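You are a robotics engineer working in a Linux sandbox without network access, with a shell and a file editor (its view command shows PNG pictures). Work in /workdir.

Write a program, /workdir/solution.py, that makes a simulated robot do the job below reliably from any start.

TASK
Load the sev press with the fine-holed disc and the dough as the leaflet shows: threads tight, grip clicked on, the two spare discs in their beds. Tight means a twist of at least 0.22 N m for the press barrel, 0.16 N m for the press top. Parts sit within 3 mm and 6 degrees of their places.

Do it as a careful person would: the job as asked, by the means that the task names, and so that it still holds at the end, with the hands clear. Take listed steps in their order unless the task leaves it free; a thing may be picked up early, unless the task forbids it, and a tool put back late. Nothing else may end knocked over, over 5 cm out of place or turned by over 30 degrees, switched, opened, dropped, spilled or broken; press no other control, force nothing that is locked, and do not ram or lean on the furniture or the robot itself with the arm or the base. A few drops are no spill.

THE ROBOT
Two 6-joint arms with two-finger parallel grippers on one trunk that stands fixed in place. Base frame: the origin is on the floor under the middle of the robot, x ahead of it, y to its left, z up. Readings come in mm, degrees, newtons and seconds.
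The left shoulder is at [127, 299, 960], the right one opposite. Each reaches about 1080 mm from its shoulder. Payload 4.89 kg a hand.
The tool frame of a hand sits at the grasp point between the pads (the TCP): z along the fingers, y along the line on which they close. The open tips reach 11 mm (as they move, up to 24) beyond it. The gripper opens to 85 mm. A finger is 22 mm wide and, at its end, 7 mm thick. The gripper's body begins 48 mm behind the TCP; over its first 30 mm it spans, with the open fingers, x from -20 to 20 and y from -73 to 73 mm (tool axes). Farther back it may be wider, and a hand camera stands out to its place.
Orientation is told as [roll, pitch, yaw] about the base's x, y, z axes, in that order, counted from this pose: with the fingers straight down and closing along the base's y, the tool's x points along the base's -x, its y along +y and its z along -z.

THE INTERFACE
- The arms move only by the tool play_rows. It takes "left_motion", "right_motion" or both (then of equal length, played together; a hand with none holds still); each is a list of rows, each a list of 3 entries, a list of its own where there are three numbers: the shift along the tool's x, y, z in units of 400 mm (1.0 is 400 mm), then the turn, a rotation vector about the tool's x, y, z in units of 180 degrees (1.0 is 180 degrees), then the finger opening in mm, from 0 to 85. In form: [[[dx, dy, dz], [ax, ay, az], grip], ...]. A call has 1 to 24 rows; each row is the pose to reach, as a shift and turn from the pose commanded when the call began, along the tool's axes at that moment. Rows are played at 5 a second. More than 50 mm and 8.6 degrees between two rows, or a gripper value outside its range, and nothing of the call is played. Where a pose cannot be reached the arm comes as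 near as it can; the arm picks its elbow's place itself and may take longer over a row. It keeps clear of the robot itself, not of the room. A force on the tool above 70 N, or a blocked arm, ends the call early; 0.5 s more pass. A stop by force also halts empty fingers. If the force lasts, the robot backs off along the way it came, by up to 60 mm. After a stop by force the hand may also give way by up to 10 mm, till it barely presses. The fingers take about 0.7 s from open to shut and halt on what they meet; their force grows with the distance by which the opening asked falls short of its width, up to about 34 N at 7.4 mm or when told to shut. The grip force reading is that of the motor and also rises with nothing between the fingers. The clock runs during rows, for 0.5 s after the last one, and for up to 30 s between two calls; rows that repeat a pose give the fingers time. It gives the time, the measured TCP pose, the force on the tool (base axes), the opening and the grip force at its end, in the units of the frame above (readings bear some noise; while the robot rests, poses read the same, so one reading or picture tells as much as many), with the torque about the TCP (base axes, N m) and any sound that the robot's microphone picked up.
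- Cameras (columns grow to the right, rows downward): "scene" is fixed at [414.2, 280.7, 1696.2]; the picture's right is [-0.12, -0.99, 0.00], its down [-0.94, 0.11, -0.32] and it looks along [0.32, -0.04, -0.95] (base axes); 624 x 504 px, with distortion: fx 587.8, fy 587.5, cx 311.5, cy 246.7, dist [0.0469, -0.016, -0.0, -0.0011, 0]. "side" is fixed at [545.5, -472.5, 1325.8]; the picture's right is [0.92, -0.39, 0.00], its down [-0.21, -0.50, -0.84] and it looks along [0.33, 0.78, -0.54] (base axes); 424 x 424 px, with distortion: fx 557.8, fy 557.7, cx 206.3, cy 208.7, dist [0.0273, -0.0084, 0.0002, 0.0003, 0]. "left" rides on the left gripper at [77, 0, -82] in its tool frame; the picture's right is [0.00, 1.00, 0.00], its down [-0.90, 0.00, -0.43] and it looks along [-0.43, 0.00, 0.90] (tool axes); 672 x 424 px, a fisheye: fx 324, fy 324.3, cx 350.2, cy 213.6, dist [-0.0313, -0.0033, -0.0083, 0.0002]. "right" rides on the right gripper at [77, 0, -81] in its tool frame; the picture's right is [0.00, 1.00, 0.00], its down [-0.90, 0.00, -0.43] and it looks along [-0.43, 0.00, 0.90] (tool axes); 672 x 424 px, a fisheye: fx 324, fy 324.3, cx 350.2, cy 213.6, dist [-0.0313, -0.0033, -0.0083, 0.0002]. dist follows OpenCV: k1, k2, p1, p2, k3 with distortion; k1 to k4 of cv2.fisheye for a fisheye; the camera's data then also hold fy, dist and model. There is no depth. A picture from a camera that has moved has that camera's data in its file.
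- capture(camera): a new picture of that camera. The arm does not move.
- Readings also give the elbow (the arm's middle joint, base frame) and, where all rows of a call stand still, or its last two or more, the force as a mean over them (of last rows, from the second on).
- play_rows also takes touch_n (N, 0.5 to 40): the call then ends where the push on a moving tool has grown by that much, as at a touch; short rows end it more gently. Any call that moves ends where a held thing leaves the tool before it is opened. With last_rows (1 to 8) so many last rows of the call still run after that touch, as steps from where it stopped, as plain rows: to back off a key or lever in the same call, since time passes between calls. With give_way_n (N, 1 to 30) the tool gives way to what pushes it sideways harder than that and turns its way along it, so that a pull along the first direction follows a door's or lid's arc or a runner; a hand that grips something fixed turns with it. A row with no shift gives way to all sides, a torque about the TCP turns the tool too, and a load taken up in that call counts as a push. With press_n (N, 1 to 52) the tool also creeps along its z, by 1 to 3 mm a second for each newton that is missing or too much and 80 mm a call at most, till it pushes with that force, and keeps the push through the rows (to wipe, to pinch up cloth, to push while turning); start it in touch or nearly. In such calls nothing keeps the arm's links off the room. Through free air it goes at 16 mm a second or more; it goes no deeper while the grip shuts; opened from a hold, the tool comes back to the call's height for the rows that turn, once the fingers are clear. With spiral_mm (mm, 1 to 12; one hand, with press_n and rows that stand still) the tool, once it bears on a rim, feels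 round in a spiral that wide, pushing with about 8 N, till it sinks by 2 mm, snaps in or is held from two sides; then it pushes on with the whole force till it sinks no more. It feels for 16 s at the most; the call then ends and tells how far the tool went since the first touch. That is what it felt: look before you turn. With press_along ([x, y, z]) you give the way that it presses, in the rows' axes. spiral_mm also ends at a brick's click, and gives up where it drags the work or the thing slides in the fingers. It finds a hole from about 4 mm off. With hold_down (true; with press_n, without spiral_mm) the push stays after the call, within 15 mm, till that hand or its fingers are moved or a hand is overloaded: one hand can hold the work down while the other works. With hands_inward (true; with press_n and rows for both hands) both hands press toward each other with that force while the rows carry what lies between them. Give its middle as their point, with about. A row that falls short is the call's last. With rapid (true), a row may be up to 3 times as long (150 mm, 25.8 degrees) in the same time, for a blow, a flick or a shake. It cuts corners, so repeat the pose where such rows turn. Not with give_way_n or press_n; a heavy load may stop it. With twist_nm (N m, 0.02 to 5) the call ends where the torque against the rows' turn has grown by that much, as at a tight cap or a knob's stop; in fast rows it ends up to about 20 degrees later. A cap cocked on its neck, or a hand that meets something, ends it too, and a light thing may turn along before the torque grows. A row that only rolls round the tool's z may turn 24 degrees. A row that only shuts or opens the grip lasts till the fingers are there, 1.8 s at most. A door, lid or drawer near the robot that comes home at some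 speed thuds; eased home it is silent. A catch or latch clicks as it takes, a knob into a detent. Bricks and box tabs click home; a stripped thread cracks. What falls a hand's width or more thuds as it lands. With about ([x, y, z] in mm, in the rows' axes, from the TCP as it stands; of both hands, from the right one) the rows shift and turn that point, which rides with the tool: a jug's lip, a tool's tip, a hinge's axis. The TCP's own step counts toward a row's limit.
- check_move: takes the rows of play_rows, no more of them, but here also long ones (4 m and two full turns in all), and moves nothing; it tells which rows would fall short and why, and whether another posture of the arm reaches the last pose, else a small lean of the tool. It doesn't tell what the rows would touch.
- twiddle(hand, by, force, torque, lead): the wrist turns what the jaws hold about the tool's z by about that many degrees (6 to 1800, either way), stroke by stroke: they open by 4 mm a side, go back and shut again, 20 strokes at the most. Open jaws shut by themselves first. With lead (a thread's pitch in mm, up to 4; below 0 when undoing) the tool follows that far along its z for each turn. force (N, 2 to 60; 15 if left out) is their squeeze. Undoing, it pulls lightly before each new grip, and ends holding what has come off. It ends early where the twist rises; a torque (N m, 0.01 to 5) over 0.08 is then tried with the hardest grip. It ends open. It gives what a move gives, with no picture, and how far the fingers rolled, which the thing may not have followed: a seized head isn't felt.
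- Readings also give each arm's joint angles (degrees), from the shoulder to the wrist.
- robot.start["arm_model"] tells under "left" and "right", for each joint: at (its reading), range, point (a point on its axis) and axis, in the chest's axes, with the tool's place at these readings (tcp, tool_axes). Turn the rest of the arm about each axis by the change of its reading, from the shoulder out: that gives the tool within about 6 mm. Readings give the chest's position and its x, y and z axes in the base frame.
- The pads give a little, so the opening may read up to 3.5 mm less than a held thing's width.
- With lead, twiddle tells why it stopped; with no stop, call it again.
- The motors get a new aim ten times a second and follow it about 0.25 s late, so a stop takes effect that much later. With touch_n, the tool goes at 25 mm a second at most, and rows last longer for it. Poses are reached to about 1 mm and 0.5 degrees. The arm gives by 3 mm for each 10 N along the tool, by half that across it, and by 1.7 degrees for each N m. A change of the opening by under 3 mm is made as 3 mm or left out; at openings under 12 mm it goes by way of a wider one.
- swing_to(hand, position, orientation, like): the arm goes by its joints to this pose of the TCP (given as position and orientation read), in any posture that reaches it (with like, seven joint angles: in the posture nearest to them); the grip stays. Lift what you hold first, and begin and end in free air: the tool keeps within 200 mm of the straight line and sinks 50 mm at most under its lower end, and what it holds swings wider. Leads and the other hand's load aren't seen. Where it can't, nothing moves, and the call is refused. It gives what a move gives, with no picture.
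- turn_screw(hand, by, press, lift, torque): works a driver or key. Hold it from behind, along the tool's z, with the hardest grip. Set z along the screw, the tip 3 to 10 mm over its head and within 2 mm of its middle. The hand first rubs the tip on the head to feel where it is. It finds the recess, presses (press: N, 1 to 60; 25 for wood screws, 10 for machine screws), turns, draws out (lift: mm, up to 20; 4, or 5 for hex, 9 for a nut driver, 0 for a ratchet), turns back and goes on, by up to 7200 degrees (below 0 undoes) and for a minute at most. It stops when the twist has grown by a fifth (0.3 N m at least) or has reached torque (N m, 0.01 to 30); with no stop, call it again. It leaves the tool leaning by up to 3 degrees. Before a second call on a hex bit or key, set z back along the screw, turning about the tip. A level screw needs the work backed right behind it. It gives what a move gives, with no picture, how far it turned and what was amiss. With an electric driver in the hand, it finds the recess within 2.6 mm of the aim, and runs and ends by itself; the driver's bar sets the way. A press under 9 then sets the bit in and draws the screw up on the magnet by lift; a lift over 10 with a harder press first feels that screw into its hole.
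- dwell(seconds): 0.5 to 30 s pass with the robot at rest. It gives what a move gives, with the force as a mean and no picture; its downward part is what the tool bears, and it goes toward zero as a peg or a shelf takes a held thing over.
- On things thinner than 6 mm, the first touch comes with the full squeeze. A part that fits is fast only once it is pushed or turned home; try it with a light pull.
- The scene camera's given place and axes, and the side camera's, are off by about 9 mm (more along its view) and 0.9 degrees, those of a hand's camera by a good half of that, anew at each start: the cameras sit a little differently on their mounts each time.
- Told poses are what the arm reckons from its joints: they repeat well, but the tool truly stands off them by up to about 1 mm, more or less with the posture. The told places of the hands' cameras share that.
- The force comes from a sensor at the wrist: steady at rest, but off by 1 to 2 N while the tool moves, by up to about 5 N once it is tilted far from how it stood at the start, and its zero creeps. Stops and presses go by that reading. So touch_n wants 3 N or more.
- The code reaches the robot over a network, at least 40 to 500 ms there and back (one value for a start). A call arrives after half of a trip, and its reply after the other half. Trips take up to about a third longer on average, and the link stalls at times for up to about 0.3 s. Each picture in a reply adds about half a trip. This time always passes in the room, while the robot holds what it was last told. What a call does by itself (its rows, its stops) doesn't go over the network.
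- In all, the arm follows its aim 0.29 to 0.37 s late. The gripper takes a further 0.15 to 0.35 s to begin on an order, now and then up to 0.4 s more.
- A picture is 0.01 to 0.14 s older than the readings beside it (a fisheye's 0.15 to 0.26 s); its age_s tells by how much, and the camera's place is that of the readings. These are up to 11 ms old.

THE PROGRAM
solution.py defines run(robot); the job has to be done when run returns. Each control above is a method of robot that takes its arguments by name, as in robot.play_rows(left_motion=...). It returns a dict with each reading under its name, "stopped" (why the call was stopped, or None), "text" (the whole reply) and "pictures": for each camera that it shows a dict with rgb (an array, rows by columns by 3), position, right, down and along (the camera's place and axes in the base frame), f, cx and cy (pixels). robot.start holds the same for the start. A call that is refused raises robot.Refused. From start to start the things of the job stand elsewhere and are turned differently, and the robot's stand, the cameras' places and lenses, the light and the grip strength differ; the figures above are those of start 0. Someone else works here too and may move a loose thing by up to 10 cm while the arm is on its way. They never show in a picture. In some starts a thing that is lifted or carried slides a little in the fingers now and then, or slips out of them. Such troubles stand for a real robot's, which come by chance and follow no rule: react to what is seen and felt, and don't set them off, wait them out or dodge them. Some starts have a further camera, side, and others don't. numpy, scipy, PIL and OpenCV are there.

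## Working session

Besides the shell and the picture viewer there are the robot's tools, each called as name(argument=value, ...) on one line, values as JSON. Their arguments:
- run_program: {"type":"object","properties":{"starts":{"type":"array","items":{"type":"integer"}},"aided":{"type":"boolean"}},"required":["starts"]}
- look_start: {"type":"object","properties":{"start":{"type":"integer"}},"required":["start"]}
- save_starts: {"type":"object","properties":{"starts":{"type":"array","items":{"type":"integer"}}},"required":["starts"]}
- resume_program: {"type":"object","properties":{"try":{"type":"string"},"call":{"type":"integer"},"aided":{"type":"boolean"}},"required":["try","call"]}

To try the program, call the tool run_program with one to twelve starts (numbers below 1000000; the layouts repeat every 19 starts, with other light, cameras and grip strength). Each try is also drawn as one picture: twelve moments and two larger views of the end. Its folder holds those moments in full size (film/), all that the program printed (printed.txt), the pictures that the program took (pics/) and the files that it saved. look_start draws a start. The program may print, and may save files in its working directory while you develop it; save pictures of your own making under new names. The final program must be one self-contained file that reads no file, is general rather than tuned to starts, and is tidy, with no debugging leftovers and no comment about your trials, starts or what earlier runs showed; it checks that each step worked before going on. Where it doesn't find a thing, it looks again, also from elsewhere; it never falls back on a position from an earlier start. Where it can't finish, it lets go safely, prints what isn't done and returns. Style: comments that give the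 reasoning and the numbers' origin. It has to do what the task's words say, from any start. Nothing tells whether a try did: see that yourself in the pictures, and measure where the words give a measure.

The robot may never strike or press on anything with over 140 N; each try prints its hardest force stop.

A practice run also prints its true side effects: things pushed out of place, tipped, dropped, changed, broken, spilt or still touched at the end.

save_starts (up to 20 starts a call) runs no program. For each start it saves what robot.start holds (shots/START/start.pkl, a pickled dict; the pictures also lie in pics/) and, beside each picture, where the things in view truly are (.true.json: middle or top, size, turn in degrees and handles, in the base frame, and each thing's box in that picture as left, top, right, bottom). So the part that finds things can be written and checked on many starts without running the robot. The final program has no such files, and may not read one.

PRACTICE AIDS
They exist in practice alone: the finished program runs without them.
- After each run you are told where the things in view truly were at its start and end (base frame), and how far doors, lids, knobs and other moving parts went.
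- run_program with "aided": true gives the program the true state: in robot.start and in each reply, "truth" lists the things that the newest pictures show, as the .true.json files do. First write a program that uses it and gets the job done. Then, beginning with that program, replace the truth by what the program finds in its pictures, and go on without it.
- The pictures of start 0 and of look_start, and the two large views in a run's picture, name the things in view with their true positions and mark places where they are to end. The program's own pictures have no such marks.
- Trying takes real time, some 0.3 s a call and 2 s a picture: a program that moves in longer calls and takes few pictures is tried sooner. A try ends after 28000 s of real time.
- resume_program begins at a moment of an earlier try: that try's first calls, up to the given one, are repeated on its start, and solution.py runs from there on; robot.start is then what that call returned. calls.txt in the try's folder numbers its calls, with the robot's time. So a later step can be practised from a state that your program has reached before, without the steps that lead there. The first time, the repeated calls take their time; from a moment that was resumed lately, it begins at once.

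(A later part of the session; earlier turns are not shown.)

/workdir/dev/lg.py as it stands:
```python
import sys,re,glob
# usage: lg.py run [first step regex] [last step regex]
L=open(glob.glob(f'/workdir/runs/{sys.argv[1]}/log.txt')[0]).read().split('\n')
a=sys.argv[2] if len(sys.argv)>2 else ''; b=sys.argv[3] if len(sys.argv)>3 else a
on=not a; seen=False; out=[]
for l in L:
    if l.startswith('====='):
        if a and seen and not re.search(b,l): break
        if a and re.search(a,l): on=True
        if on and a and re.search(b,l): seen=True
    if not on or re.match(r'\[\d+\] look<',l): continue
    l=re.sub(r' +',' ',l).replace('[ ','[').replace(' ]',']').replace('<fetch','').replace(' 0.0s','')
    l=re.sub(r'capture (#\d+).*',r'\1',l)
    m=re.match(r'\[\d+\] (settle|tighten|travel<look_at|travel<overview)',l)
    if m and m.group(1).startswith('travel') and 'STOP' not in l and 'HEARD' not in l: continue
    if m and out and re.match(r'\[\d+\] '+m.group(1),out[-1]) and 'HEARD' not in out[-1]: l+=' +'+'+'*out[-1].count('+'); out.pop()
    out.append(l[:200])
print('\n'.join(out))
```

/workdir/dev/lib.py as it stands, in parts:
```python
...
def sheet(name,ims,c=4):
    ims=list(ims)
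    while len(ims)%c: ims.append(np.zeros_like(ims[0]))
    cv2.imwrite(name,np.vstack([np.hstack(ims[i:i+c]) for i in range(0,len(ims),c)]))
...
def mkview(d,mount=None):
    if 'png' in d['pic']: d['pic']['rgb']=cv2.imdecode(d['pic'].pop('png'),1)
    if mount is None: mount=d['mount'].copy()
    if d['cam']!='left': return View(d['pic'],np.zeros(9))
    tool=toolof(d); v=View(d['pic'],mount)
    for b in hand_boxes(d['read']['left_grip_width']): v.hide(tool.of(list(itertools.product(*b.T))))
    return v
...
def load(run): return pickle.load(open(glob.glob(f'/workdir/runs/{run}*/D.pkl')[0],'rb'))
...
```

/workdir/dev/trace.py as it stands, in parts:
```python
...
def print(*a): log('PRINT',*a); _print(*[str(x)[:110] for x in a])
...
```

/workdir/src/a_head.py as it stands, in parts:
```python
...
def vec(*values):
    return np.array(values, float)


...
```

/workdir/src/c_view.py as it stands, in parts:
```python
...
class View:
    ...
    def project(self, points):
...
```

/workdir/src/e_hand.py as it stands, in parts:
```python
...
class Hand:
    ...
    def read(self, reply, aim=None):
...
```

```bash
cd /workdir && python3 dev/lg.py 027_start31 "barrel into" | grep -v "^\[[0-9]*\] #" | cut -c1-150 | head -110
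```

```text
===== barrel into the ring t=256
 > plan barrel [16] [72] 60 -> (G(180,-45,1) <[720. 520. 739.] y90.0 t0.0>) 0.6s
[135] travel<take [726.6 520.5 829.8] [0.1 45. -72.3] F [1.9 -0.9 0.3] T 0.26 w 85.3 0.0 
 > locate [1] barrel <[735.5 492.3 763.7] y107.8 t90.0> -> (<[737. 492.3 763.7] y108.3 t90.0> 0.92)
[138] take<stand_up [727.5 520.1 829.7] [0. 45. -71.8] F [1.4 -0.2 0.7] T 0.22 w 63.2 0.0 
[139] take<stand_up [727.6 520.3 776.9] [0. 45. -71.8] F [1.9 -0.6 0.8] T 0.26 w 63.2 0.1 
[140] take<stand_up [727.6 520.5 772.5] [0. 45. -71.8] F [1.6 -0.7 1.4] T 0.21 w 63.2 0.2 
[141] open_to<grip [727.6 520.4 772.7] [0. 45. -71.8] F [1.7 -0.5 1.4] T 0.23 w 50.0 38.9 
[142] lift<take [727.5 520.6 784.4] [0. 44.9 -71.8] F [1.4 -0.8 -2.6] T 0.18 w 50.0 38.8 
[143] travel<carry [722.3 514.7 926.5] [-0.1 -11.7 29.4] F [0.2 0.6 -3.] T -0.03 w 50.0 39.7 
[144] travel<carry [719.9 510.4 836.5] [-0.1 -45. 90.3] F [1.7 -0.2 -2.1] T 0.24 w 50.0 38.9 
 TRUE press barrel [721.0, 519.0, 813.0] -90.0 180 [761.0, 866.0]
 > check_hold -> (<[720.2 520.1 760.8] y90.2 t0.2> <[720.5 517.9 761.9] y90.2 t0.3> 1.00)
[147] stand_up [720.2 511. 819.8] [-0.1 -45. 90.3] F [2.1 0.1 -2.2] T 0.27 w 50.0 39.0 
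[148] lower_to<stand_up [719.6 510.5 815.3] [-0.1 -45. 90.3] F [1.5 0.5 -2.1] T 0.2 w 50.0 39.1 touch
[149] open_to<release [719.6 510.6 815.3] [0. -45. 90.2] F [1.4 0.2 0.8] T 0.2 w 63.7 0.0 
 > plan barrel [124] [18] 35 [5] -> (G(0,0,0) <[882.3 345.8 771.8] y8.0 t0.0>) 0.1s
[150] travel<take [720.3 519.9 885.8] [-0.2 0.1 -0.3] F [-0.3 -0.1 -0.2] T -0.01 w 85.3 0.0 
 TRUE press barrel [720.0, 519.0, 792.0] -90.0 180 [740.0, 845.0]
 > locate [1] barrel <[719.8 519.5 739.] y-0.0 t0.0> -> (<[719.3 518.6 739.] y-0.0 t0.0> 0.93)
[153] take [719.8 519. 886.] [-0.2 0. -0.3] F [0. -0.1 0.] T 0.0 w 63.2 0.1 
[154] take [720.2 519. 838.5] [-0.2 0.1 -0.3] F [-0.5 0.5 0.1] T -0.02 w 63.2 0.0 
[155] take [720.3 519. 835.3] [-0.2 0.1 -0.3] F [-0.4 0.4 0.] T -0.01 w 63.2 0.0 
[156] open_to<grip [720.3 519. 835.4] [-0.2 0. -0.3] F [-0.8 -0.4 1.] T 0.0 w 50.0 39.0 
[157] lift<take [719.6 519. 846.9] [-0.2 0.1 -0.3] F [-0.1 0.1 -3.3] T 0.01 w 50.0 39.0 
[158] travel<carry [883.9 346.1 897.1] [-0.1 0.2 7.6] F [-0.3 0.7 -3.3] T -0.01 w 49.7 38.4 
 TRUE press barrel [884.0, 346.0, 851.0] -87.0 180 [798.0, 904.0]
 > check_hold -> (<[882.4 346. 800.6] y7.9 t0.3> <[881.8 345.8 800.2] y7.9 t0.4> 0.72)
 > locate [1] stand <[880. 283.1 739.] y-92.0 t0.0> -> (<[880.6 284.5 739.] y-92.1 t0.0> 1.00)
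[162] settle<insert [883.3 346.4 877.] [-0.1 0.3 7.6] F [-0.3 -0.1 -2.8] T 0.0 w 49.7 38.9  +
[163] lower_to<insert [883.3 346.3 872.3] [-0.1 0.2 7.6] F [0.3 0. -2.6] T 0.02 w 49.7 38.8 touch
[164] lift<insert [883.5 346.3 874.8] [-0.1 0.3 7.6] F [0. 0. -4.] T 0.0 w 49.7 38.7 
[165] settle<insert [884.5 346. 876.9] [-0.3 0. 8.1] F [-1.1 -0.1 -4.7] T -0.01 w 49.7 38.1 
[166] lower_to<insert [884.5 346. 872.3] [-0.3 -0.1 8.1] F [-0.8 0.1 -1.6] T 0.0 w 49.7 38.8 touch
[167] lift<insert [884.2 346.2 875.] [-0.4 -0.1 8.1] F [-0.5 -0.3 -4.] T 0.01 w 49.7 38.5 
[168] settle<insert [883.7 346.7 877.9] [-0.4 -0.1 7.6] F [-0.1 0.1 -3.8] T 0.0 w 49.7 38.6 
[169] lower_to<insert [883.9 346.8 872.4] [-0.3 -0.2 7.6] F [0.1 0. -2.2] T 0.0 w 49.7 38.1 touch
[170] lift<insert [883.8 346.7 875.1] [-0.4 -0.1 7.6] F [-0.3 -0.3 -4.8] T -0.02 w 49.7 38.3 
[171] settle<insert [882.6 346.6 877.] [-0.3 0.1 7.6] F [0.9 -0.5 -4.] T 0.01 w 49.7 38.4 
[172] lower_to<insert [882.8 346.4 872.5] [-0.1 0.2 7.6] F [0.4 -0.5 -2.5] T 0.01 w 49.7 38.1 touch
[173] lift<insert [882.5 346.5 874.9] [-0.2 0.3 7.6] F [0.5 -0.8 -4.4] T -0.01 w 49.7 38.9 
[174] settle<insert [882.1 346.2 877.4] [-0.1 -0.1 7.6] F [0.5 -0.7 -4.5] T -0.01 w 49.7 38.6 
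[175] lower_to<insert [882.7 346.1 872.3] [0. 0. 7.6] F [0.7 -0.6 -2.] T 0.01 w 49.7 38.0 touch
[176] lift<insert [881.7 346.1 874.9] [-0.2 0. 7.6] F [-0.4 -1.3 -4.9] T 0.01 w 49.7 38.5 
[180] settle<insert [882.2 345.1 877.8] [-0.2 -0.4 7.6] F [-0.7 0.4 -4.1] T -0.02 w 49.7 38.6  +++
[181] lower_to<insert [882.7 345.4 872.7] [-0.2 -0.4 7.6] F [0. -0.3 -2.2] T 0.0 w 49.7 38.9 touch
[182] lift<insert [882.7 345.8 875.3] [-0.2 -0.4 7.6] F [-0.4 0.1 -4.2] T 0.0 w 49.7 38.4 
[183] settle<insert [883.7 345.3 876.9] [-0.4 0.4 7.6] F [-0.6 -0.1 -4.4] T 0.01 w 49.7 38.4 
[184] lower_to<insert [883.6 344.4 872.6] [-0.3 0.3 7.6] F [0. -0.3 -2.4] T -0.01 w 49.7 38.8 touch
[185] lift<insert [883.5 344.6 874.9] [-0.4 0.4 7.6] F [0. -0.1 -4.3] T 0.0 w 49.7 38.7 
[186] settle<insert [884.9 346.3 877.] [-0.2 0.1 8.] F [-1.5 -0.3 -4.] T -0.03 w 49.7 38.0 
[187] lower_to<insert [884.8 345.7 872.4] [-0.1 -0.1 8.] F [-0.5 -0.4 -2.6] T -0.01 w 49.7 39.0 touch
[188] lift<insert [884.9 346.5 874.5] [-0.3 0.1 7.9] F [-1.5 -0.7 -4.7] T -0.02 w 49.7 38.0 
[189] settle<insert [885.2 346.9 877.1] [-0.4 0.1 7.9] F [-1.1 -1.6 -5.2] T -0.03 w 49.7 39.0 
[190] lower_to<insert [885.1 347.1 872.8] [-0.4 0. 8.] F [-1.2 -0.8 -2.7] T 0.01 w 49.7 38.6 touch
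[191] lift<insert [885.2 347.1 875.4] [-0.3 0.1 8.] F [-0.5 -0.3 -4.2] T -0.01 w 49.7 38.9 
[194] settle<insert [884.8 347.8 877.5] [-0.5 0.1 7.5] F [0.5 -3.1 -3.7] T 0.0 w 49.7 38.3  ++
[195] lower_to<insert [884.5 347.3 872.7] [-0.4 0. 7.5] F [-0.2 -1.7 -3.2] T 0.01 w 49.7 39.1 touch
[196] lift<insert [884.3 347.8 874.4] [-0.6 0. 7.5] F [0.4 -2.8 -5.2] T 0.0 w 49.7 38.5 
[199] settle<insert [883.1 347.5 879.3] [-0.3 -0.2 7.5] F [0.5 -3.7 -3.8] T 0.02 w 49.7 38.3  ++
[200] lower_to<insert [883.6 347. 872.7] [-0.1 0. 7.5] F [-0.6 -3.5 -2.7] T 0.0 w 49.7 38.5 touch
[201] lift<insert [883.2 347.2 873.9] [-0.2 -0.1 7.5] F [0.8 -3.2 -5.1] T 0.0 w 49.7 39.0 
[202] settle<insert [882.3 347.4 877.9] [-0.4 -0.1 7.9] F [1.1 -4.1 -5.2] T -0.03 w 49.7 38.8 
[203] lower_to<insert [882.1 347.8 872.8] [-0.5 -0.1 8.] F [0.9 -3.6 -3.3] T 0.04 w 49.7 38.5 touch
[204] lift<insert [882. 347.7 874.6] [-0.4 0. 8.] F [0.9 -3.6 -5.9] T -0.01 w 49.7 38.0 
[205] settle<insert [882.1 347.2 877.1] [-0.1 0.1 7.5] F [1. -3.1 -5.7] T -0.03 w 49.7 39.3 
[206] lower_to<insert [881.8 346.7 872.8] [0.1 0. 7.6] F [1.5 -2.7 -3.] T -0.01 w 49.7 38.5 touch
[207] lift<insert [882. 347.2 874.7] [-0.1 0.1 7.6] F [0.9 -3.2 -6.1] T -0.01 w 49.7 38.4 
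[211] settle<insert [881.3 345.7 877.4] [0.2 0.1 7.6] F [-0.3 0.1 -3.7] T 0.01 w 49.7 38.5  +++
[212] lower_to<insert [881.5 345.9 872.7] [0.2 0.2 7.6] F [-0.3 0. -1.8] T -0.01 w 49.7 37.9 touch
[213] lift<insert [881.6 346.2 875.2] [0.2 0.2 7.6] F [-0.9 0. -4.4] T -0.02 w 49.7 38.9 
[214] settle<insert [881.3 345.7 877.3] [-0.5 0. 8.1] F [-0.1 -0.1 -4.9] T 0.0 w 49.7 38.2 
[215] lower_to<insert [881.5 345.5 873.1] [-0.4 0. 8.1] F [0.1 0.3 -2.6] T -0.01 w 49.7 38.4 touch
[216] lift<insert [881.5 345.1 875.6] [-0.2 -0.1 8.1] F [0.3 1.1 -5.1] T -0.02 w 49.7 38.2 
[217] settle<insert [881.8 344. 876.9] [0.2 0. 7.7] F [-1. 1.4 -5.5] T 0.02 w 49.7 37.9 
[218] lower_to<insert [881.6 344.2 872.8] [0.1 -0.1 7.7] F [-0.6 0.5 -3.3] T 0.0 w 49.7 38.5 touch
[219] lift<insert [881.5 344.9 875.5] [-0.2 -0.1 7.7] F [-1.7 1.5 -4.8] T 0.01 w 49.7 38.3 
[221] settle<insert [883.3 344.4 878.7] [-0.1 -0.1 7.7] F [-1.7 2.5 -3.5] T 0.0 w 49.7 38.5  +
[222] lower_to<insert [883.6 344.3 872.4] [-0.1 -0.1 7.7] F [-0.2 1. -3.] T 0.01 w 49.7 38.4 touch
[223] lift<insert [883.4 344.1 874.6] [0.1 -0.2 7.7] F [0.5 2.3 -5.7] T 0.0 w 49.7 38.9 
[229] settle<insert [884.5 344. 878.] [-0.1 0.2 7.6] F [-0.4 -0.3 -2.9] T 0.0 w 49.7 38.7  +++++
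[230] lower_to<insert [884. 343.3 876.5] [-0.1 0.2 7.6] F [0. -0.2 -2.8] T 0.0 w 49.7 38.8 touch
[231] lift<insert [884. 343.4 879.8] [-0.1 0.2 7.6] F [-0.6 0.1 -3.3] T 0.0 w 49.7 37.9 
[235] settle<insert [884.7 344.7 878.] [-0.4 -0.3 7.6] F [-0.2 0. -3.3] T -0.02 w 49.7 38.5  +++
[236] lower_to<insert [884.6 344.7 877.2] [-0.4 -0.2 7.6] F [-0.8 0.1 -2.9] T -0.01 w 49.7 38.5 touch
[237] lift<insert [884.6 344.6 880.3] [-0.4 -0.2 7.6] F [-0.8 0.2 -3.2] T -0.03 w 49.7 38.3 
PRINT barrel into the ring: the barrel does not go in
[238] travel<let_go [720. 518.9 858.] [-0.1 0.3 -0.2] F [-0.6 -0.4 -2.8] T 0.02 w 49.7 38.5 
[239] lower_to<let_go [720.6 518.8 839.2] [-0.1 0.3 -0.2] F [-0.8 -0.5 -1.8] T 0.03 w 49.7 38.2 touch
[240] open_to<release [720.6 518.8 839.3] [-0.1 0.3 -0.2] F [-0.6 -0.4 0.] T 0.02 w 62.4 0.1 
 TRUE press barrel [720.0, 519.0, 792.0] -95.0 180 [740.0, 845.0]
 > fit [2] barrel <[882.3 345.8 771.8] y-92.0 t0.0> (8 5 3 2 2) -> (<[882.4 344.4 768.2] y-92.0 t0.0> 0.30)
PRINT barrel into the ring: not in place yet
 > plan barrel [124] [18] 35 [5] -> (G(0,0,0) <[882.3 345.8 771.8] y8.0 t0.0>) 0.2s
[247] travel<take [719. 519.2 885.7] [-0.2 0. 0.] F [-0.5 -0.4 0.2] T 0.02 w 85.3 0.0 
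 > locate [1] barrel <[719.3 518.6 739.] y-0.0 t0.0> -> (<[719. 519. 739.] y-0.0 t0.0> 0.91)
[250] take [719. 519.1 885.9] [-0.2 0. 0.1] F [-0.6 -0.4 0.4] T 0.01 w 63.2 0.0 
[251] take [719.2 519.4 838.9] [-0.2 0. 0.1] F [-0.6 -0.3 0.1] T 0.02 w 63.2 0.1 
[252] take [719.2 519.4 835.] [-0.2 0. 0.1] F [-0.9 -0.1 0.2] T 0.0 w 63.2 0.1 
[253] open_to<grip [719.1 519.2 835.1] [0.3 -0.2 0.1] F [-0.6 -0.7 0.2] T 0.02 w 49.7 38.3 
[254] lift<take [719.1 519.3 846.5] [0.2 -0.2 0.1] F [-0.3 -0.5 -3.2] T -0.01 w 49.7 37.9 
[255] travel<carry [881.8 345.2 897.4] [0.3 -0.3 7.9] F [-0.8 0. -3.7] T -0.01 w 49.1 36.8 
 TRUE press barrel [882.0, 345.0, 855.0] -90.0 180 [802.0, 907.0]
 > check_hold -> (<[881.6 345.3 801.3] y7.8 t0.0> <[881.3 345.4 801.5] y7.8 t0.1> 0.83)
 > locate [1] stand <[880. 283.1 739.] y-92.0 t0.0> -> (<[880.7 284.6 739.] y-92.1 t0.0> 1.00)
[258] settle<insert [882.2 345.4 876.8] [0.3 -0.3 7.9] F [-0.4 -0.1 -2.8] T 0.0 w 49.1 37.7 
[259] lower_to<insert [882.4 345.4 874.4] [0.3 -0.2 7.9] F [0. -0.7 -2.] T 0.01 w 49.1 37.8 touch
[260] lift<insert [882.5 345.7 877.5] [0.3 -0.3 7.9] F [-0.4 -0.4 -3.3] T -0.01 w 49.1 37.1 
[263] settle<insert [882.7 345.7 876.9] [0.3 -0.3 7.9] F [-0.9 -0.3 -3.2] T 0.0 w 49.1 36.9  ++
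[264] lower_to<insert [882.9 345.8 874.3] [0.3 -0.2 8.3] F [-0.4 -0.7 -2.8] T 0.01 w 49.1 37.7 touch
```

```bash
cd /workdir && python3 dev/lg.py 027_start31 "top over" | cut -c1-170 | head -42; python3 dev/lg.py 027_start31 "barrel screwed" | cut -c1-170 | grep -v "^\[[0-9]*\] \(open_to\|lift\|settle\)" 
```

```text
===== top over the rod t=744
 > plan top [124] [18] 86.00 [8] -> (G(0,0,0) <[882.9 345.4 865.8] y8.0 t0.0>) 0.2s
[381] travel<take [873.8 470.4 806.4] [-0.1 0. 0.1] F [-0.2 -0.5 -0.6] T 0.0 w 85.3 0.1 
[383] #49
 > locate [1] top <[874.4 470.8 739.] y-0.0 t0.0> -> (<[874.5 470.6 739.] y-0.0 t0.0> 0.97)
[384] take [873.6 470.5 806.6] [-0.1 0. 0.1] F [-0.1 -0.6 -0.8] T 0.0 w 71.3 0.0 
[385] take [874.1 470.6 771.2] [-0.1 0. 0.1] F [-0.4 0. -0.5] T -0.01 w 71.3 0.1 
[386] take [874. 470.5 767.3] [-0.1 0. 0.1] F [-0.6 -0.8 -0.9] T -0.02 w 71.3 0.0 
[387] open_to<grip [873.9 470.5 767.4] [-0.1 0. 0.1] F [-0.7 -0.5 -0.7] T -0.02 w 58.1 38.7 
[388] lift<take [874. 470.6 779.2] [-0.1 0. 0.1] F [-0.4 -0.1 -2.] T -0.03 w 58.1 38.4 
[389] travel<carry [882.3 345.4 980.] [-0.2 0.3 7.8] F [-0.2 -0.4 -1.9] T 0.01 w 58.1 37.9 
[391] #50
 TRUE press top [883.0, 345.0, 966.0] 101.0 0 [952.0, 979.0]
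 > check_hold -> (<[882.7 345.4 951.5] y7.7 t0.3> <[882.1 345.3 952.5] y7.7 t0.9> 0.92)
 > locate [1] stand <[880. 283.1 739.] y-92.0 t0.0> -> (<[880.6 285.2 739.] y-92.1 t0.0> 0.98)
[392] settle<insert [882.4 345.2 955.8] [0.2 0.1 8.3] F [-0.3 -0.3 -1.6] T 0.02 w 58.1 38.0 
[393] lower_to<insert [882.5 345.4 939.9] [0.2 0.1 8.3] F [0.1 -0.9 -1.6] T 0.02 w 58.1 37.8 
 > insert <[882.3 345.4 943.2] y8.1 t179.9> 10 -> False
[394] lower_to<set_top [882.5 345.4 903.] [0.2 0. 8.3] F [-0.4 -0.6 -1.9] T 0.0 w 58.1 38.3 
[395] settle<insert [882.4 345.2 901.9] [0.2 0.1 8.3] F [-0.7 -0.7 -1.7] T 0.02 w 58.1 37.9 
[396] lower_to<insert [882.4 345.2 891.] [0.2 0.1 8.3] F [0.1 -0.7 -1.7] T 0.0 w 58.1 38.1 
 > insert <[882.3 345.4 894.2] y8.1 t179.9> 5.00 -> False
[397] open_to<release [882.4 345.2 891.] [0.2 0.1 7.8] F [-0.5 -0.3 -0.9] T -0.01 w 71.3 0.0 
[400] #51
 TRUE press top [884.0, 345.0, 873.0] 101.0 0 [860.0, 886.0]
[403] #52
 > fit [2] top <[882.9 345.4 865.8] y-92.0 t0.0> (8 5 3 2 2) -> (<[883. 345.5 859.] y-92.0 t0.0> 0.69)
PRINT top over the rod: not in place yet
[406] #53
[409] #54
[412] #55
[415] #56
 > locate [4] stand <[880. 283.1 739.] y-92.0 t0.0> -> (<[880.8 285.5 739.] y-92.3 t0.0> 0.66) 0.1s
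 > update [4] [2] -> None 2.5s
 stand <[880.8 285.5 739.] y-92.3 t0.0>
 leaflet <[963.2 109.9 739.] y-88.4 t0.0>
 star disc <[880.5 279.5 763.] y-92.3 t0.0>
 slotted disc <[878. 217.6 763.] y-92.3 t0.0>
 ring <[883.9 347.8 760.] y-92.3 t0.0>
 fine-holed disc <[883.3 348.2 763.4] y-92.3 t0.0>
 barrel <[883.9 347.5 765.8] y-92.3 t0.0>
 dough <[883.9 347.5 765.8] y-92.3 t0.0>
===== barrel screwed tight t=520
[289] travel<screw_on [882.3 345.2 921.5] [-0.1 -0.3 111.4] F [-0.4 -0.4 -0.5] T -0.01 w 64.0 0.0 
[290] travel<screw_on [882.2 344.8 921.3] [-0.2 0. 149.9] F [-0.8 -0.7 -0.8] T 0.01 w 64.0 0.1 
[291] screw_on [882. 344.9 870.7] [-0.2 0. 149.9] F [-0.2 -0.5 -0.4] T 0.02 w 64.0 0.1 
[294] screw_on [882.3 344.9 867.1] [0.2 0.1 7.] F [-1.7 -0.7 4.8] T 0.04 w 49.7 35.2 
[295] screw_on [882.3 344.9 866.6] [0. 0.1 -99.9] F [-1.6 -0.1 5.3] T 0.02 w 49.7 34.2 
[301] screw_on [882.4 344.6 865.4] [0.1 0.1 7.3] F [0.6 -1.1 6.2] T 0.03 w 49.7 38.9 
[302] screw_on [881.7 344.4 864.6] [0. -0.2 -100.1] F [1.9 -1.2 4.4] T 0.04 w 49.7 39.0 
[308] screw_on [882. 344.7 864.2] [-0.2 -0.1 7.1] F [1.3 -1.4 4.6] T 0.03 w 50.0 39.5 
[309] screw_on [882.2 344.4 863.7] [-0.3 -0.1 -99.9] F [-2.2 -2.3 5.] T 0.01 w 50.0 39.1 
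[315] screw_on [882.4 345.1 862.8] [-0.3 -0.4 7.1] F [1.4 -1.8 5.5] T 0.05 w 50.0 38.6 
[316] screw_on [882. 344.6 862.3] [-0.1 -0.3 -99.9] F [-1. -1.9 4.4] T 0.03 w 50.0 38.4 
[322] screw_on [882.8 344.8 862.1] [0. -0.1 62.8] F [0. 0.8 -0.7] T -0.02 w 50.0 38.5 STOP stopped in row 17 (left hand): the torque grew by the amount asked; the command
[324] tighten<screw_on [882.8 344.9 862.1] [0. 0. 56.2] F [0.5 -0.3 -0.7] T 0.52 w 50.0 38.8  +
 > screw_on barrel 0.50 -> None 0.3s
[329] #38
 TRUE fine-holed disc [884.0, 345.0, 766.0] -122.0 0 [765.0, 767.0]
 TRUE press barrel [883.0, 345.0, 820.0] -100.0 180 [767.0, 872.0]
[332] #39
 > fit [2] barrel <[881.9 344.7 765.8] y-92.0 t0.0> (8 5 3 2 2) -> (<[882.8 345. 766.] y-92.0 t0.0> 0.85)
```

```bash
cd /workdir && python3 dev/lg.py 027_start31 "barrel into" | grep -v "^\[[0-9]*\] #" | cut -c1-150 | tail -n +111; python3 dev/lg.py 027_start31 "fine-holed" | grep -v "^\[[0-9]*\] #" | cut -c1-170 | tail -16
```

```text
[265] lift<insert [883. 345.9 877.4] [0.3 -0.2 8.3] F [-0.7 -0.7 -3.] T 0.0 w 49.1 37.5 
[266] settle<insert [883.2 346.9 877.5] [0.3 -0.2 8.3] F [-0.2 -0.7 -3.4] T 0.01 w 49.1 37.5 
[267] lower_to<insert [883.5 346.9 874.5] [0.3 -0.2 8.3] F [-0.4 -0.5 -2.6] T 0.0 w 49.1 37.7 touch
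[268] lift<insert [883.4 346.5 877.] [0.3 -0.2 8.3] F [-0.7 -0.1 -3.4] T -0.01 w 49.1 37.7 
[271] settle<insert [881.4 346.6 877.5] [0.3 -0.2 7.8] F [-0.2 -0.5 -3.5] T 0.01 w 49.1 37.0  ++
[272] lower_to<insert [881.6 346.6 874.4] [0.3 -0.2 7.8] F [-0.3 -1. -2.] T 0.01 w 49.1 36.8 touch
[273] lift<insert [881.6 346.6 877.7] [0.3 -0.2 7.8] F [-0.5 -0.3 -3.4] T 0.04 w 49.1 36.9 
[274] settle<insert [881.3 345.8 877.6] [0.3 -0.2 8.3] F [-0.6 -0.2 -3.2] T 0.01 w 49.1 36.9 
[275] lower_to<insert [881.5 345.9 874.2] [0.3 -0.2 8.3] F [0. -0.8 -2.1] T -0.01 w 49.1 36.7 touch
[276] lift<insert [881.6 346.1 877.6] [0.3 -0.2 8.3] F [-0.3 -0.6 -3.] T -0.01 w 49.1 37.5 
[277] settle<insert [882.4 345. 877.3] [0.3 -0.2 7.8] F [-0.9 -0.1 -3.1] T 0.0 w 49.1 37.4 
[278] lower_to<insert [882.2 345.3 873.9] [0.3 -0.2 7.8] F [-0.4 -0.6 -2.4] T 0.01 w 49.1 37.1 touch
[279] lift<insert [882.4 345.2 877.2] [0.3 -0.2 7.8] F [-0.4 -0.2 -3.3] T -0.01 w 49.1 37.3 
[280] settle<insert [882.4 345.2 877.2] [0.3 -0.2 8.3] F [-0.1 -0.4 -3.6] T 0.0 w 49.1 38.1 
[281] lower_to<insert [882.2 344.4 868.9] [0.2 -0.1 8.3] F [-0.9 -0.9 -3.1] T -0.01 w 49.1 37.7 touch
 > insert <[882.4 345.8 867.9] y8.1 t179.6> 6.60 -> True 0.1s
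[282] open_to<release [882.1 344.4 868.9] [0.2 -0.1 8.3] F [-0.6 -0.5 -0.6] T -0.01 w 64.0 0.1 
 TRUE press barrel [882.0, 344.0, 826.0] -90.0 180 [773.0, 878.0]
 > fit [2] barrel <[882.3 345.8 771.8] y-92.0 t0.0> (8 5 3 2 2) -> (<[881.9 344.7 772.4] y-92.0 t0.0> 0.90)
[119] take [769. 309.3 777.9] [-0.3 -0.1 -10.] F [-0.4 -0.3 -0.5] T 0.0 w 62.9 0.0 
[120] open_to<grip [768.4 308.8 778.2] [-0.3 -0.1 -10.] F [-0.2 0.2 0.] T 0.01 w 48.3 42.2 
[121] lift<take [768.3 308.9 789.7] [-0.3 -0.1 -10.] F [-0.5 0. -0.8] T -0.03 w 48.3 42.3 
[122] travel<carry [881.9 345.4 824.2] [-0.5 -0.1 -31.] F [-0.5 -0.1 -0.7] T 0.02 w 48.3 41.8 
 TRUE fine-holed disc [882.0, 345.0, 808.0] -112.0 0 [806.0, 809.0]
 > check_hold -> (<[881.7 345.2 805.] y8.0 t0.2> <[881.8 345.2 805.6] y8.0 t0.3> 1.00)
 > locate [1] stand <[880. 283.1 739.] y-92.0 t0.0> -> (<[880.9 284.1 739.] y-92.1 t0.0> 0.99)
[125] lay_disc<run [882.3 346. 804.5] [-0.5 -0.1 -31.] F [0.1 -0.2 -0.5] T 0.02 w 48.3 42.2 
[126] settle<lay_disc [882.3 346.2 800.4] [-0.5 -0.1 -31.] F [-0.1 0.1 -0.5] T 0.0 w 48.3 42.0 
[127] open_to<release [882.2 346.1 800.4] [0. 0. -31.] F [-0.1 -0.3 0.] T 0.0 w 51.6 0.0 
[128] lift<lay_disc [882.4 346.2 810.6] [0. 0. -31.] F [-0.2 0.1 -0.6] T -0.02 w 51.6 0.1 
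 TRUE fine-holed disc [882.0, 344.0, 766.0] -117.0 0 [765.0, 767.0]
 > fit [2] fine-holed disc <[882.3 345.8 763.4] y-92.0 t0.0> (8 5 3 2 2) -> (<[881.8 344.7 764.2] y-92.0 t0.0> 0.73)
 > read_disc <[881.8 344.7 764.2] y-92.0 t0.0> -> (fine-holed disc <[881.8 344.7 764.2] y-116.0 t0.0> 0.82) 0.1s
 > read_disc <[881.8 344.7 764.2] y-92.0 t0.0> -> (fine-holed disc <[881.8 344.7 764.2] y-116.0 t0.0> 0.81) 0.1s
 > brassiness [2] <[881.8 344.7 764.2] y-92.0 t0.0> -> 0.69
```

```bash
cd /workdir && for r in 019_start20 019_start24 027_start19 027_start22 027_start27 027_start31 027_start37; do echo == $r; grep "TRUE press barrel" runs/$r/log.txt | tail -1;  python3 dev/lg.py $r "top " "top " | grep -E "lower_to<insert|TRUE press top|> insert|> fit|spiral" | cut -c1-150 | head -12; done
```

```text
== 019_start20
      TRUE press barrel [832.0, 356.0, 820.0] 179.0 0 [767.0, 872.0]
 TRUE press top [833.0, 357.0, 965.0] 119.0 0 [952.0, 979.0]
[325] lower_to<insert [832.1 356.3 944.5] [-0.1 0. 9.7] F [0.7 0. -1.3] T -0.01 w 55.6 23.6 
 > insert <[832.3 356.4 947.3] y9.9 t180.0> 10 -> False
[328] lower_to<insert [832.2 356.3 898.8] [-0.1 -0.1 10.2] F [-0.4 0.2 -1.3] T -0.01 w 55.2 23.2 touch
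 > insert <[832.3 356.4 898.3] y9.9 t180.0> 5.00 -> True
 TRUE press top [832.0, 356.0, 874.0] 114.0 0 [861.0, 887.0]
 > fit [2] top <[831.7 356.3 861.2] y-90.3 t0.0> -> (<[831.5 356. 861.2] y-90.3 t0.0> 0.65)
== 019_start24
      TRUE press barrel [875.0, 293.0, 820.0] 156.0 0 [767.0, 872.0]
 TRUE press top [875.0, 293.0, 966.0] 116.0 0 [953.0, 979.0]
[352] lower_to<insert [874.3 292.8 940.2] [-0.1 -0.4 -0.7] F [0.7 -0.9 -1.8] T 0.03 w 57.6 25.1 
 > insert <[874.2 292.4 943.4] y-0.6 t179.7> 10 -> False
[355] lower_to<insert [873.9 292.3 894.4] [-0.1 -0.4 -0.7] F [0.5 -0.1 -3.3] T 0.02 w 57.6 25.4 touch
 > insert <[874.2 292.4 894.4] y-0.6 t179.7> 5.00 -> True
 TRUE press top [875.0, 293.0, 874.0] 110.0 0 [861.0, 887.0]
 > fit [2] top <[874.6 292.4 859.1] y-100.8 t0.0> -> (<[874. 292. 859.1] y-100.8 t0.0> 0.68)
== 027_start19
      TRUE press barrel [869.0, 286.0, 820.0] -60.0 0 [767.0, 872.0]
 TRUE press top [869.0, 285.0, 965.0] 61.0 0 [952.0, 978.0]
[410] lower_to<insert [868.8 286.6 940.7] [0. -0.3 10.] F [1.2 0.3 -0.7] T 0.01 w 58.0 20.5 
 > insert <[868.4 286.2 943.5] y10.0 t179.7> 10 -> False
[413] lower_to<insert [868.1 286.3 894.2] [0. -0.3 10.] F [0. 0.5 -1.4] T 0.01 w 58.0 20.3 touch
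 > insert <[868.4 286.2 894.5] y10.0 t179.7> 5.00 -> True
 TRUE press top [869.0, 286.0, 880.0] 61.0 0 [867.0, 893.0]
 > fit [2] top <[868.7 286.2 865.7] y-110.1 t0.0> (8 5 3 2 2) -> (<[868.1 286.5 865.2] y-110.1 t0.0> 0.67)
 TRUE press top [869.0, 286.0, 874.0] 56.0 0 [861.0, 887.0]
 > fit [2] top <[868.1 286.5 859.7] y-110.1 t0.0> (8 5 3 2 2) -> (<[868.3 286.3 859.] y-110.1 t0.0> 0.64)
== 027_start22
      TRUE press barrel [867.0, 217.0, 820.0] 169.0 0 [767.0, 872.0]
== 027_start27
      TRUE press barrel [823.0, 285.0, 820.0] -132.0 180 [767.0, 872.0]
== 027_start31
      TRUE press barrel [883.0, 345.0, 820.0] -100.0 180 [767.0, 872.0]
 TRUE press top [883.0, 345.0, 966.0] 101.0 0 [952.0, 979.0]
[393] lower_to<insert [882.5 345.4 939.9] [0.2 0.1 8.3] F [0.1 -0.9 -1.6] T 0.02 w 58.1 37.8 
 > insert <[882.3 345.4 943.2] y8.1 t179.9> 10 -> False
[396] lower_to<insert [882.4 345.2 891.] [0.2 0.1 8.3] F [0.1 -0.7 -1.7] T 0.0 w 58.1 38.1 
 > insert <[882.3 345.4 894.2] y8.1 t179.9> 5.00 -> False
 TRUE press top [884.0, 345.0, 873.0] 101.0 0 [860.0, 886.0]
 > fit [2] top <[882.9 345.4 865.8] y-92.0 t0.0> (8 5 3 2 2) -> (<[883. 345.5 859.] y-92.0 t0.0> 0.69)
 > fit [2] top <[883.9 347.8 865.8] y-92.3 t0.0> (8 5 3 2 2) -> (<[883.2 345.8 859.2] y-92.3 t0.0> 0.79)
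 > fit [2] top <[883.9 347.8 865.8] y-92.3 t0.0> (8 5 3 2 2) -> (<[883. 345.6 859.4] y-92.3 t0.0> 0.71)
 > fit [2] top <[883.9 347.8 865.8] y-92.3 t0.0> (8 5 3 2 2) -> (<[883.1 345.6 859.] y-92.3 t0.0> 0.69)
== 027_start37
      TRUE press barrel [897.0, 303.0, 820.0] 172.0 0 [767.0, 872.0]
 TRUE press top [895.0, 302.0, 965.0] -99.0 0 [952.0, 979.0]
[264] lower_to<insert [895.2 301.8 940.6] [0.2 -0.1 5.] F [0.1 -0.4 -0.5] T -0.02 w 57.7 25.0 
 > insert <[895.1 302.3 944.1] y4.9 t179.8> 10 -> False
[268] lower_to<insert [895.8 302.3 894.8] [0. -0.1 5.] F [-0.3 1.3 -2.] T -0.01 w 57.7 23.6 touch
 > insert <[895.1 302.3 895.1] y4.9 t179.8> 5.00 -> True
 TRUE press top [896.0, 302.0, 880.0] -99.0 0 [867.0, 893.0]
 > fit [2] top <[895.4 302.3 866.1] y-95.0 t0.0> (8 5 3 2 2) -> (<[896.1 302.4 865.8] y-95.0 t0.0> 0.74)
 TRUE press top [897.0, 302.0, 874.0] -103.0 0 [861.0, 887.0]
 > fit [2] top <[896.1 302.4 860.1] y-95.0 t0.0> (8 5 3 2 2) -> (<[896.2 302.5 859.8] y-95.0 t0.0> 0.74)
```

```bash
cd /workdir && python3 dev/lg.py 027_start19 "slotted" | grep -E "TRUE|> fit|read_disc|brass|PRINT" | cut -c1-170; python3 dev/lg.py 027_start19 "fine" | grep -E "TRUE|> fit|read_disc|brass|PRINT|centre" | cut -c1-170
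```

```text
 > read_disc <[669.8 326.6 758.9] y82.0 t0.0> -> (slotted disc <[669.8 326.6 758.9] y84.0 t0.0> 0.56) 0.1s
 TRUE slotted disc [823.0, 163.0, 796.0] -112.0 1 [795.0, 798.0]
 TRUE slotted disc [824.0, 163.0, 765.0] -114.0 0 [764.0, 766.0]
 > fit [2] slotted disc <[823.3 164.4 762.9] y-110.1 t0.0> (8 5 3 2 2) -> (<[823.7 162.9 764.3] y-110.1 t0.0> 0.66)
 > read_disc <[823.7 162.9 764.3] y-110.1 t0.0> -> (slotted disc <[823.7 162.9 764.3] y-113.1 t0.0> 0.66) 0.1s
 > read_disc <[823.7 162.9 764.3] y-110.1 t0.0> -> (slotted disc <[823.7 162.9 764.3] y-114.1 t0.0> 0.81) 0.1s
 > brassiness [2] <[823.7 162.9 764.3] y-110.1 t0.0> -> 0.57
 > fit [2] slotted disc <[823.3 164.4 762.9] y-110.1 t0.0> (8 5 3 2 2) -> (<[823.6 163. 764.4] y-110.1 t0.0> 0.61)
 > read_disc <[823.6 163. 764.4] y-110.1 t0.0> -> (slotted disc <[823.6 163. 764.4] y-114.1 t0.0> 0.83) 0.1s
 > read_disc <[823.6 163. 764.4] y-110.1 t0.0> -> (slotted disc <[823.6 163. 764.4] y-114.1 t0.0> 0.89) 0.1s
 > brassiness [2] <[823.6 163. 764.4] y-110.1 t0.0> -> 0.57
 > fit [2] slotted disc <[823.3 164.4 762.9] y-110.1 t0.0> (8 5 3 2 2) -> (<[823.5 163.1 764.6] y-110.1 t0.0> 0.65)
 > read_disc <[823.5 163.1 764.6] y-110.1 t0.0> -> (slotted disc <[823.5 163.1 764.6] y-113.1 t0.0> 0.82) 0.1s
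 > read_disc <[823.5 163.1 764.6] y-110.1 t0.0> -> (slotted disc <[823.5 163.1 764.6] y-113.1 t0.0> 0.68) 0.1s
 > brassiness [2] <[823.5 163.1 764.6] y-110.1 t0.0> -> 0.57
PRINT slotted disc into its bed: not in place yet
PRINT slotted disc into its bed: the slotted disc is not to be seen
 > fit [2] slotted disc <[823.3 164.4 762.9] y-110.1 t0.0> (8 5 3 2 2) -> (<[823.8 162.8 764.7] y-110.1 t0.0> 0.64)
 > read_disc <[823.8 162.8 764.7] y-110.1 t0.0> -> (slotted disc <[823.8 162.8 764.7] y-114.1 t0.0> 0.77) 0.1s
 > read_disc <[823.8 162.8 764.7] y-110.1 t0.0> -> (slotted disc <[823.8 162.8 764.7] y-113.1 t0.0> 0.74) 0.1s
 > brassiness [2] <[823.8 162.8 764.7] y-110.1 t0.0> -> 0.57
 > fit [2] slotted disc <[823.3 164.4 762.9] y-110.1 t0.0> (8 5 3 2 2) -> (<[823.8 163.7 763.8] y-110.1 t0.0> 0.72)
 > read_disc <[823.8 163.7 763.8] y-110.1 t0.0> -> (slotted disc <[823.8 163.7 763.8] y-114.1 t0.0> 0.83) 0.1s
 > read_disc <[823.8 163.7 763.8] y-110.1 t0.0> -> (slotted disc <[823.8 163.7 763.8] y-114.1 t0.0> 0.91) 0.1s
 > brassiness [2] <[823.8 163.7 763.8] y-110.1 t0.0> -> 0.57
 > read_disc <[659.5 249.7 758.9] y-0.0 t0.0> -> (fine-holed disc <[659.5 249.7 758.9] y22.0 t0.0> 0.74) 0.1s
 TRUE fine-holed disc [869.0, 286.0, 808.0] -110.0 0 [807.0, 809.0]
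 TRUE fine-holed disc [869.0, 287.0, 766.0] -110.0 0 [765.0, 767.0]
 > fit [2] fine-holed disc <[868.4 286.4 763.3] y-110.1 t0.0> (8 5 3 2 2) -> (<[868.2 286.5 764.5] y-110.1 t0.0> 0.61)
 > read_disc <[868.2 286.5 764.5] y-110.1 t0.0> -> (fine-holed disc <[868.2 286.5 764.5] y-109.1 t0.0> 0.26) 0.1s
 > read_disc <[868.2 286.5 764.5] y-110.1 t0.0> -> (fine-holed disc <[868.2 286.5 764.5] y-109.1 t0.0> 0.29) 0.1s
PRINT fine-holed disc into the ring: not in place yet
PRINT fine-holed disc into the ring: there is no room to take the fine-holed disc
 > fit [2] fine-holed disc <[868.4 286.4 763.3] y-110.1 t0.0> (8 5 3 2 2) -> (<[868.2 286.6 764.5] y-110.1 t0.0> 0.62)
 > read_disc <[868.2 286.6 764.5] y-110.1 t0.0> -> (fine-holed disc <[868.2 286.6 764.5] y-109.1 t0.0> 0.33) 0.1s
 > read_disc <[868.2 286.6 764.5] y-110.1 t0.0> -> (fine-holed disc <[868.2 286.6 764.5] y-109.1 t0.0> 0.27) 0.1s
PRINT fine-holed disc into the ring: not in place yet
PRINT fine-holed disc into the ring: there is no room to take the fine-holed disc
 > fit [2] fine-holed disc <[868.4 286.4 763.3] y-110.1 t0.0> (8 5 3 2 2) -> (<[868.5 286.5 764.5] y-110.1 t0.0> 0.69)
 > read_disc <[868.5 286.5 764.5] y-110.1 t0.0> -> (fine-holed disc <[868.5 286.5 764.5] y-109.1 t0.0> 0.38) 0.1s
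 > read_disc <[868.5 286.5 764.5] y-110.1 t0.0> -> (fine-holed disc <[868.5 286.5 764.5] y-109.1 t0.0> 0.27) 0.1s
 > brassiness [2] <[868.5 286.5 764.5] y-110.1 t0.0> -> 0.65
```

```bash
cd /workdir
cat > tmp/a.py <<'E'
exec(open('/workdir/dev/lib.py').read())
ims=[]
for run in ('027_start31','027_start27','027_start30','027_start19','027_start22','027_start37'):
    D=load(run)
    for i,d in enumerate(D):
        t=d['truth'].get('press barrel')
        if t and d['step']=='barrel into the ring' and 'take' in d['who'] and 45<t['tilt']<135:
            print(run,i,{k:v for k,v in t.items()})
            v=mkview(d); c=v.project(vec(*t['centre'])); s=2.5
            M=np.array([[s,0,350-s*c[0]],[0,s,350-s*c[1]]])
            ims.append(cv2.warpAffine(d['pic']['rgb'][...,::-1],M,(700,700),flags=cv2.INTER_CUBIC))
sheet('/workdir/tmp/a.png',ims,2)
E
python3 tmp/a.py
```

```text
027_start31 28 {'name': 'press barrel', 'centre': [720.0, 542.0, 765.0], 'size': [50.0, 50.0, 105.0], 'yaw': -74.0, 'tilt': 90, 'foot_top_z': [740.0, 790.0]}
027_start27 26 {'name': 'press barrel', 'centre': [930.0, 260.0, 765.0], 'size': [50.0, 50.0, 105.0], 'yaw': 70.0, 'tilt': 90, 'foot_top_z': [740.0, 790.0]}
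027_start19 50 {'name': 'press barrel', 'centre': [627.0, 462.0, 765.0], 'size': [50.0, 50.0, 105.0], 'yaw': -13.0, 'tilt': 90, 'foot_top_z': [740.0, 790.0]}
027_start22 26 {'name': 'press barrel', 'centre': [716.0, 479.0, 765.0], 'size': [50.0, 50.0, 105.0], 'yaw': -107.0, 'tilt': 90, 'foot_top_z': [740.0, 790.0]}
027_start37 26 {'name': 'press barrel', 'centre': [828.0, 482.0, 765.0], 'size': [50.0, 50.0, 105.0], 'yaw': -50.0, 'tilt': 90, 'foot_top_z': [740.0, 790.0]}
```

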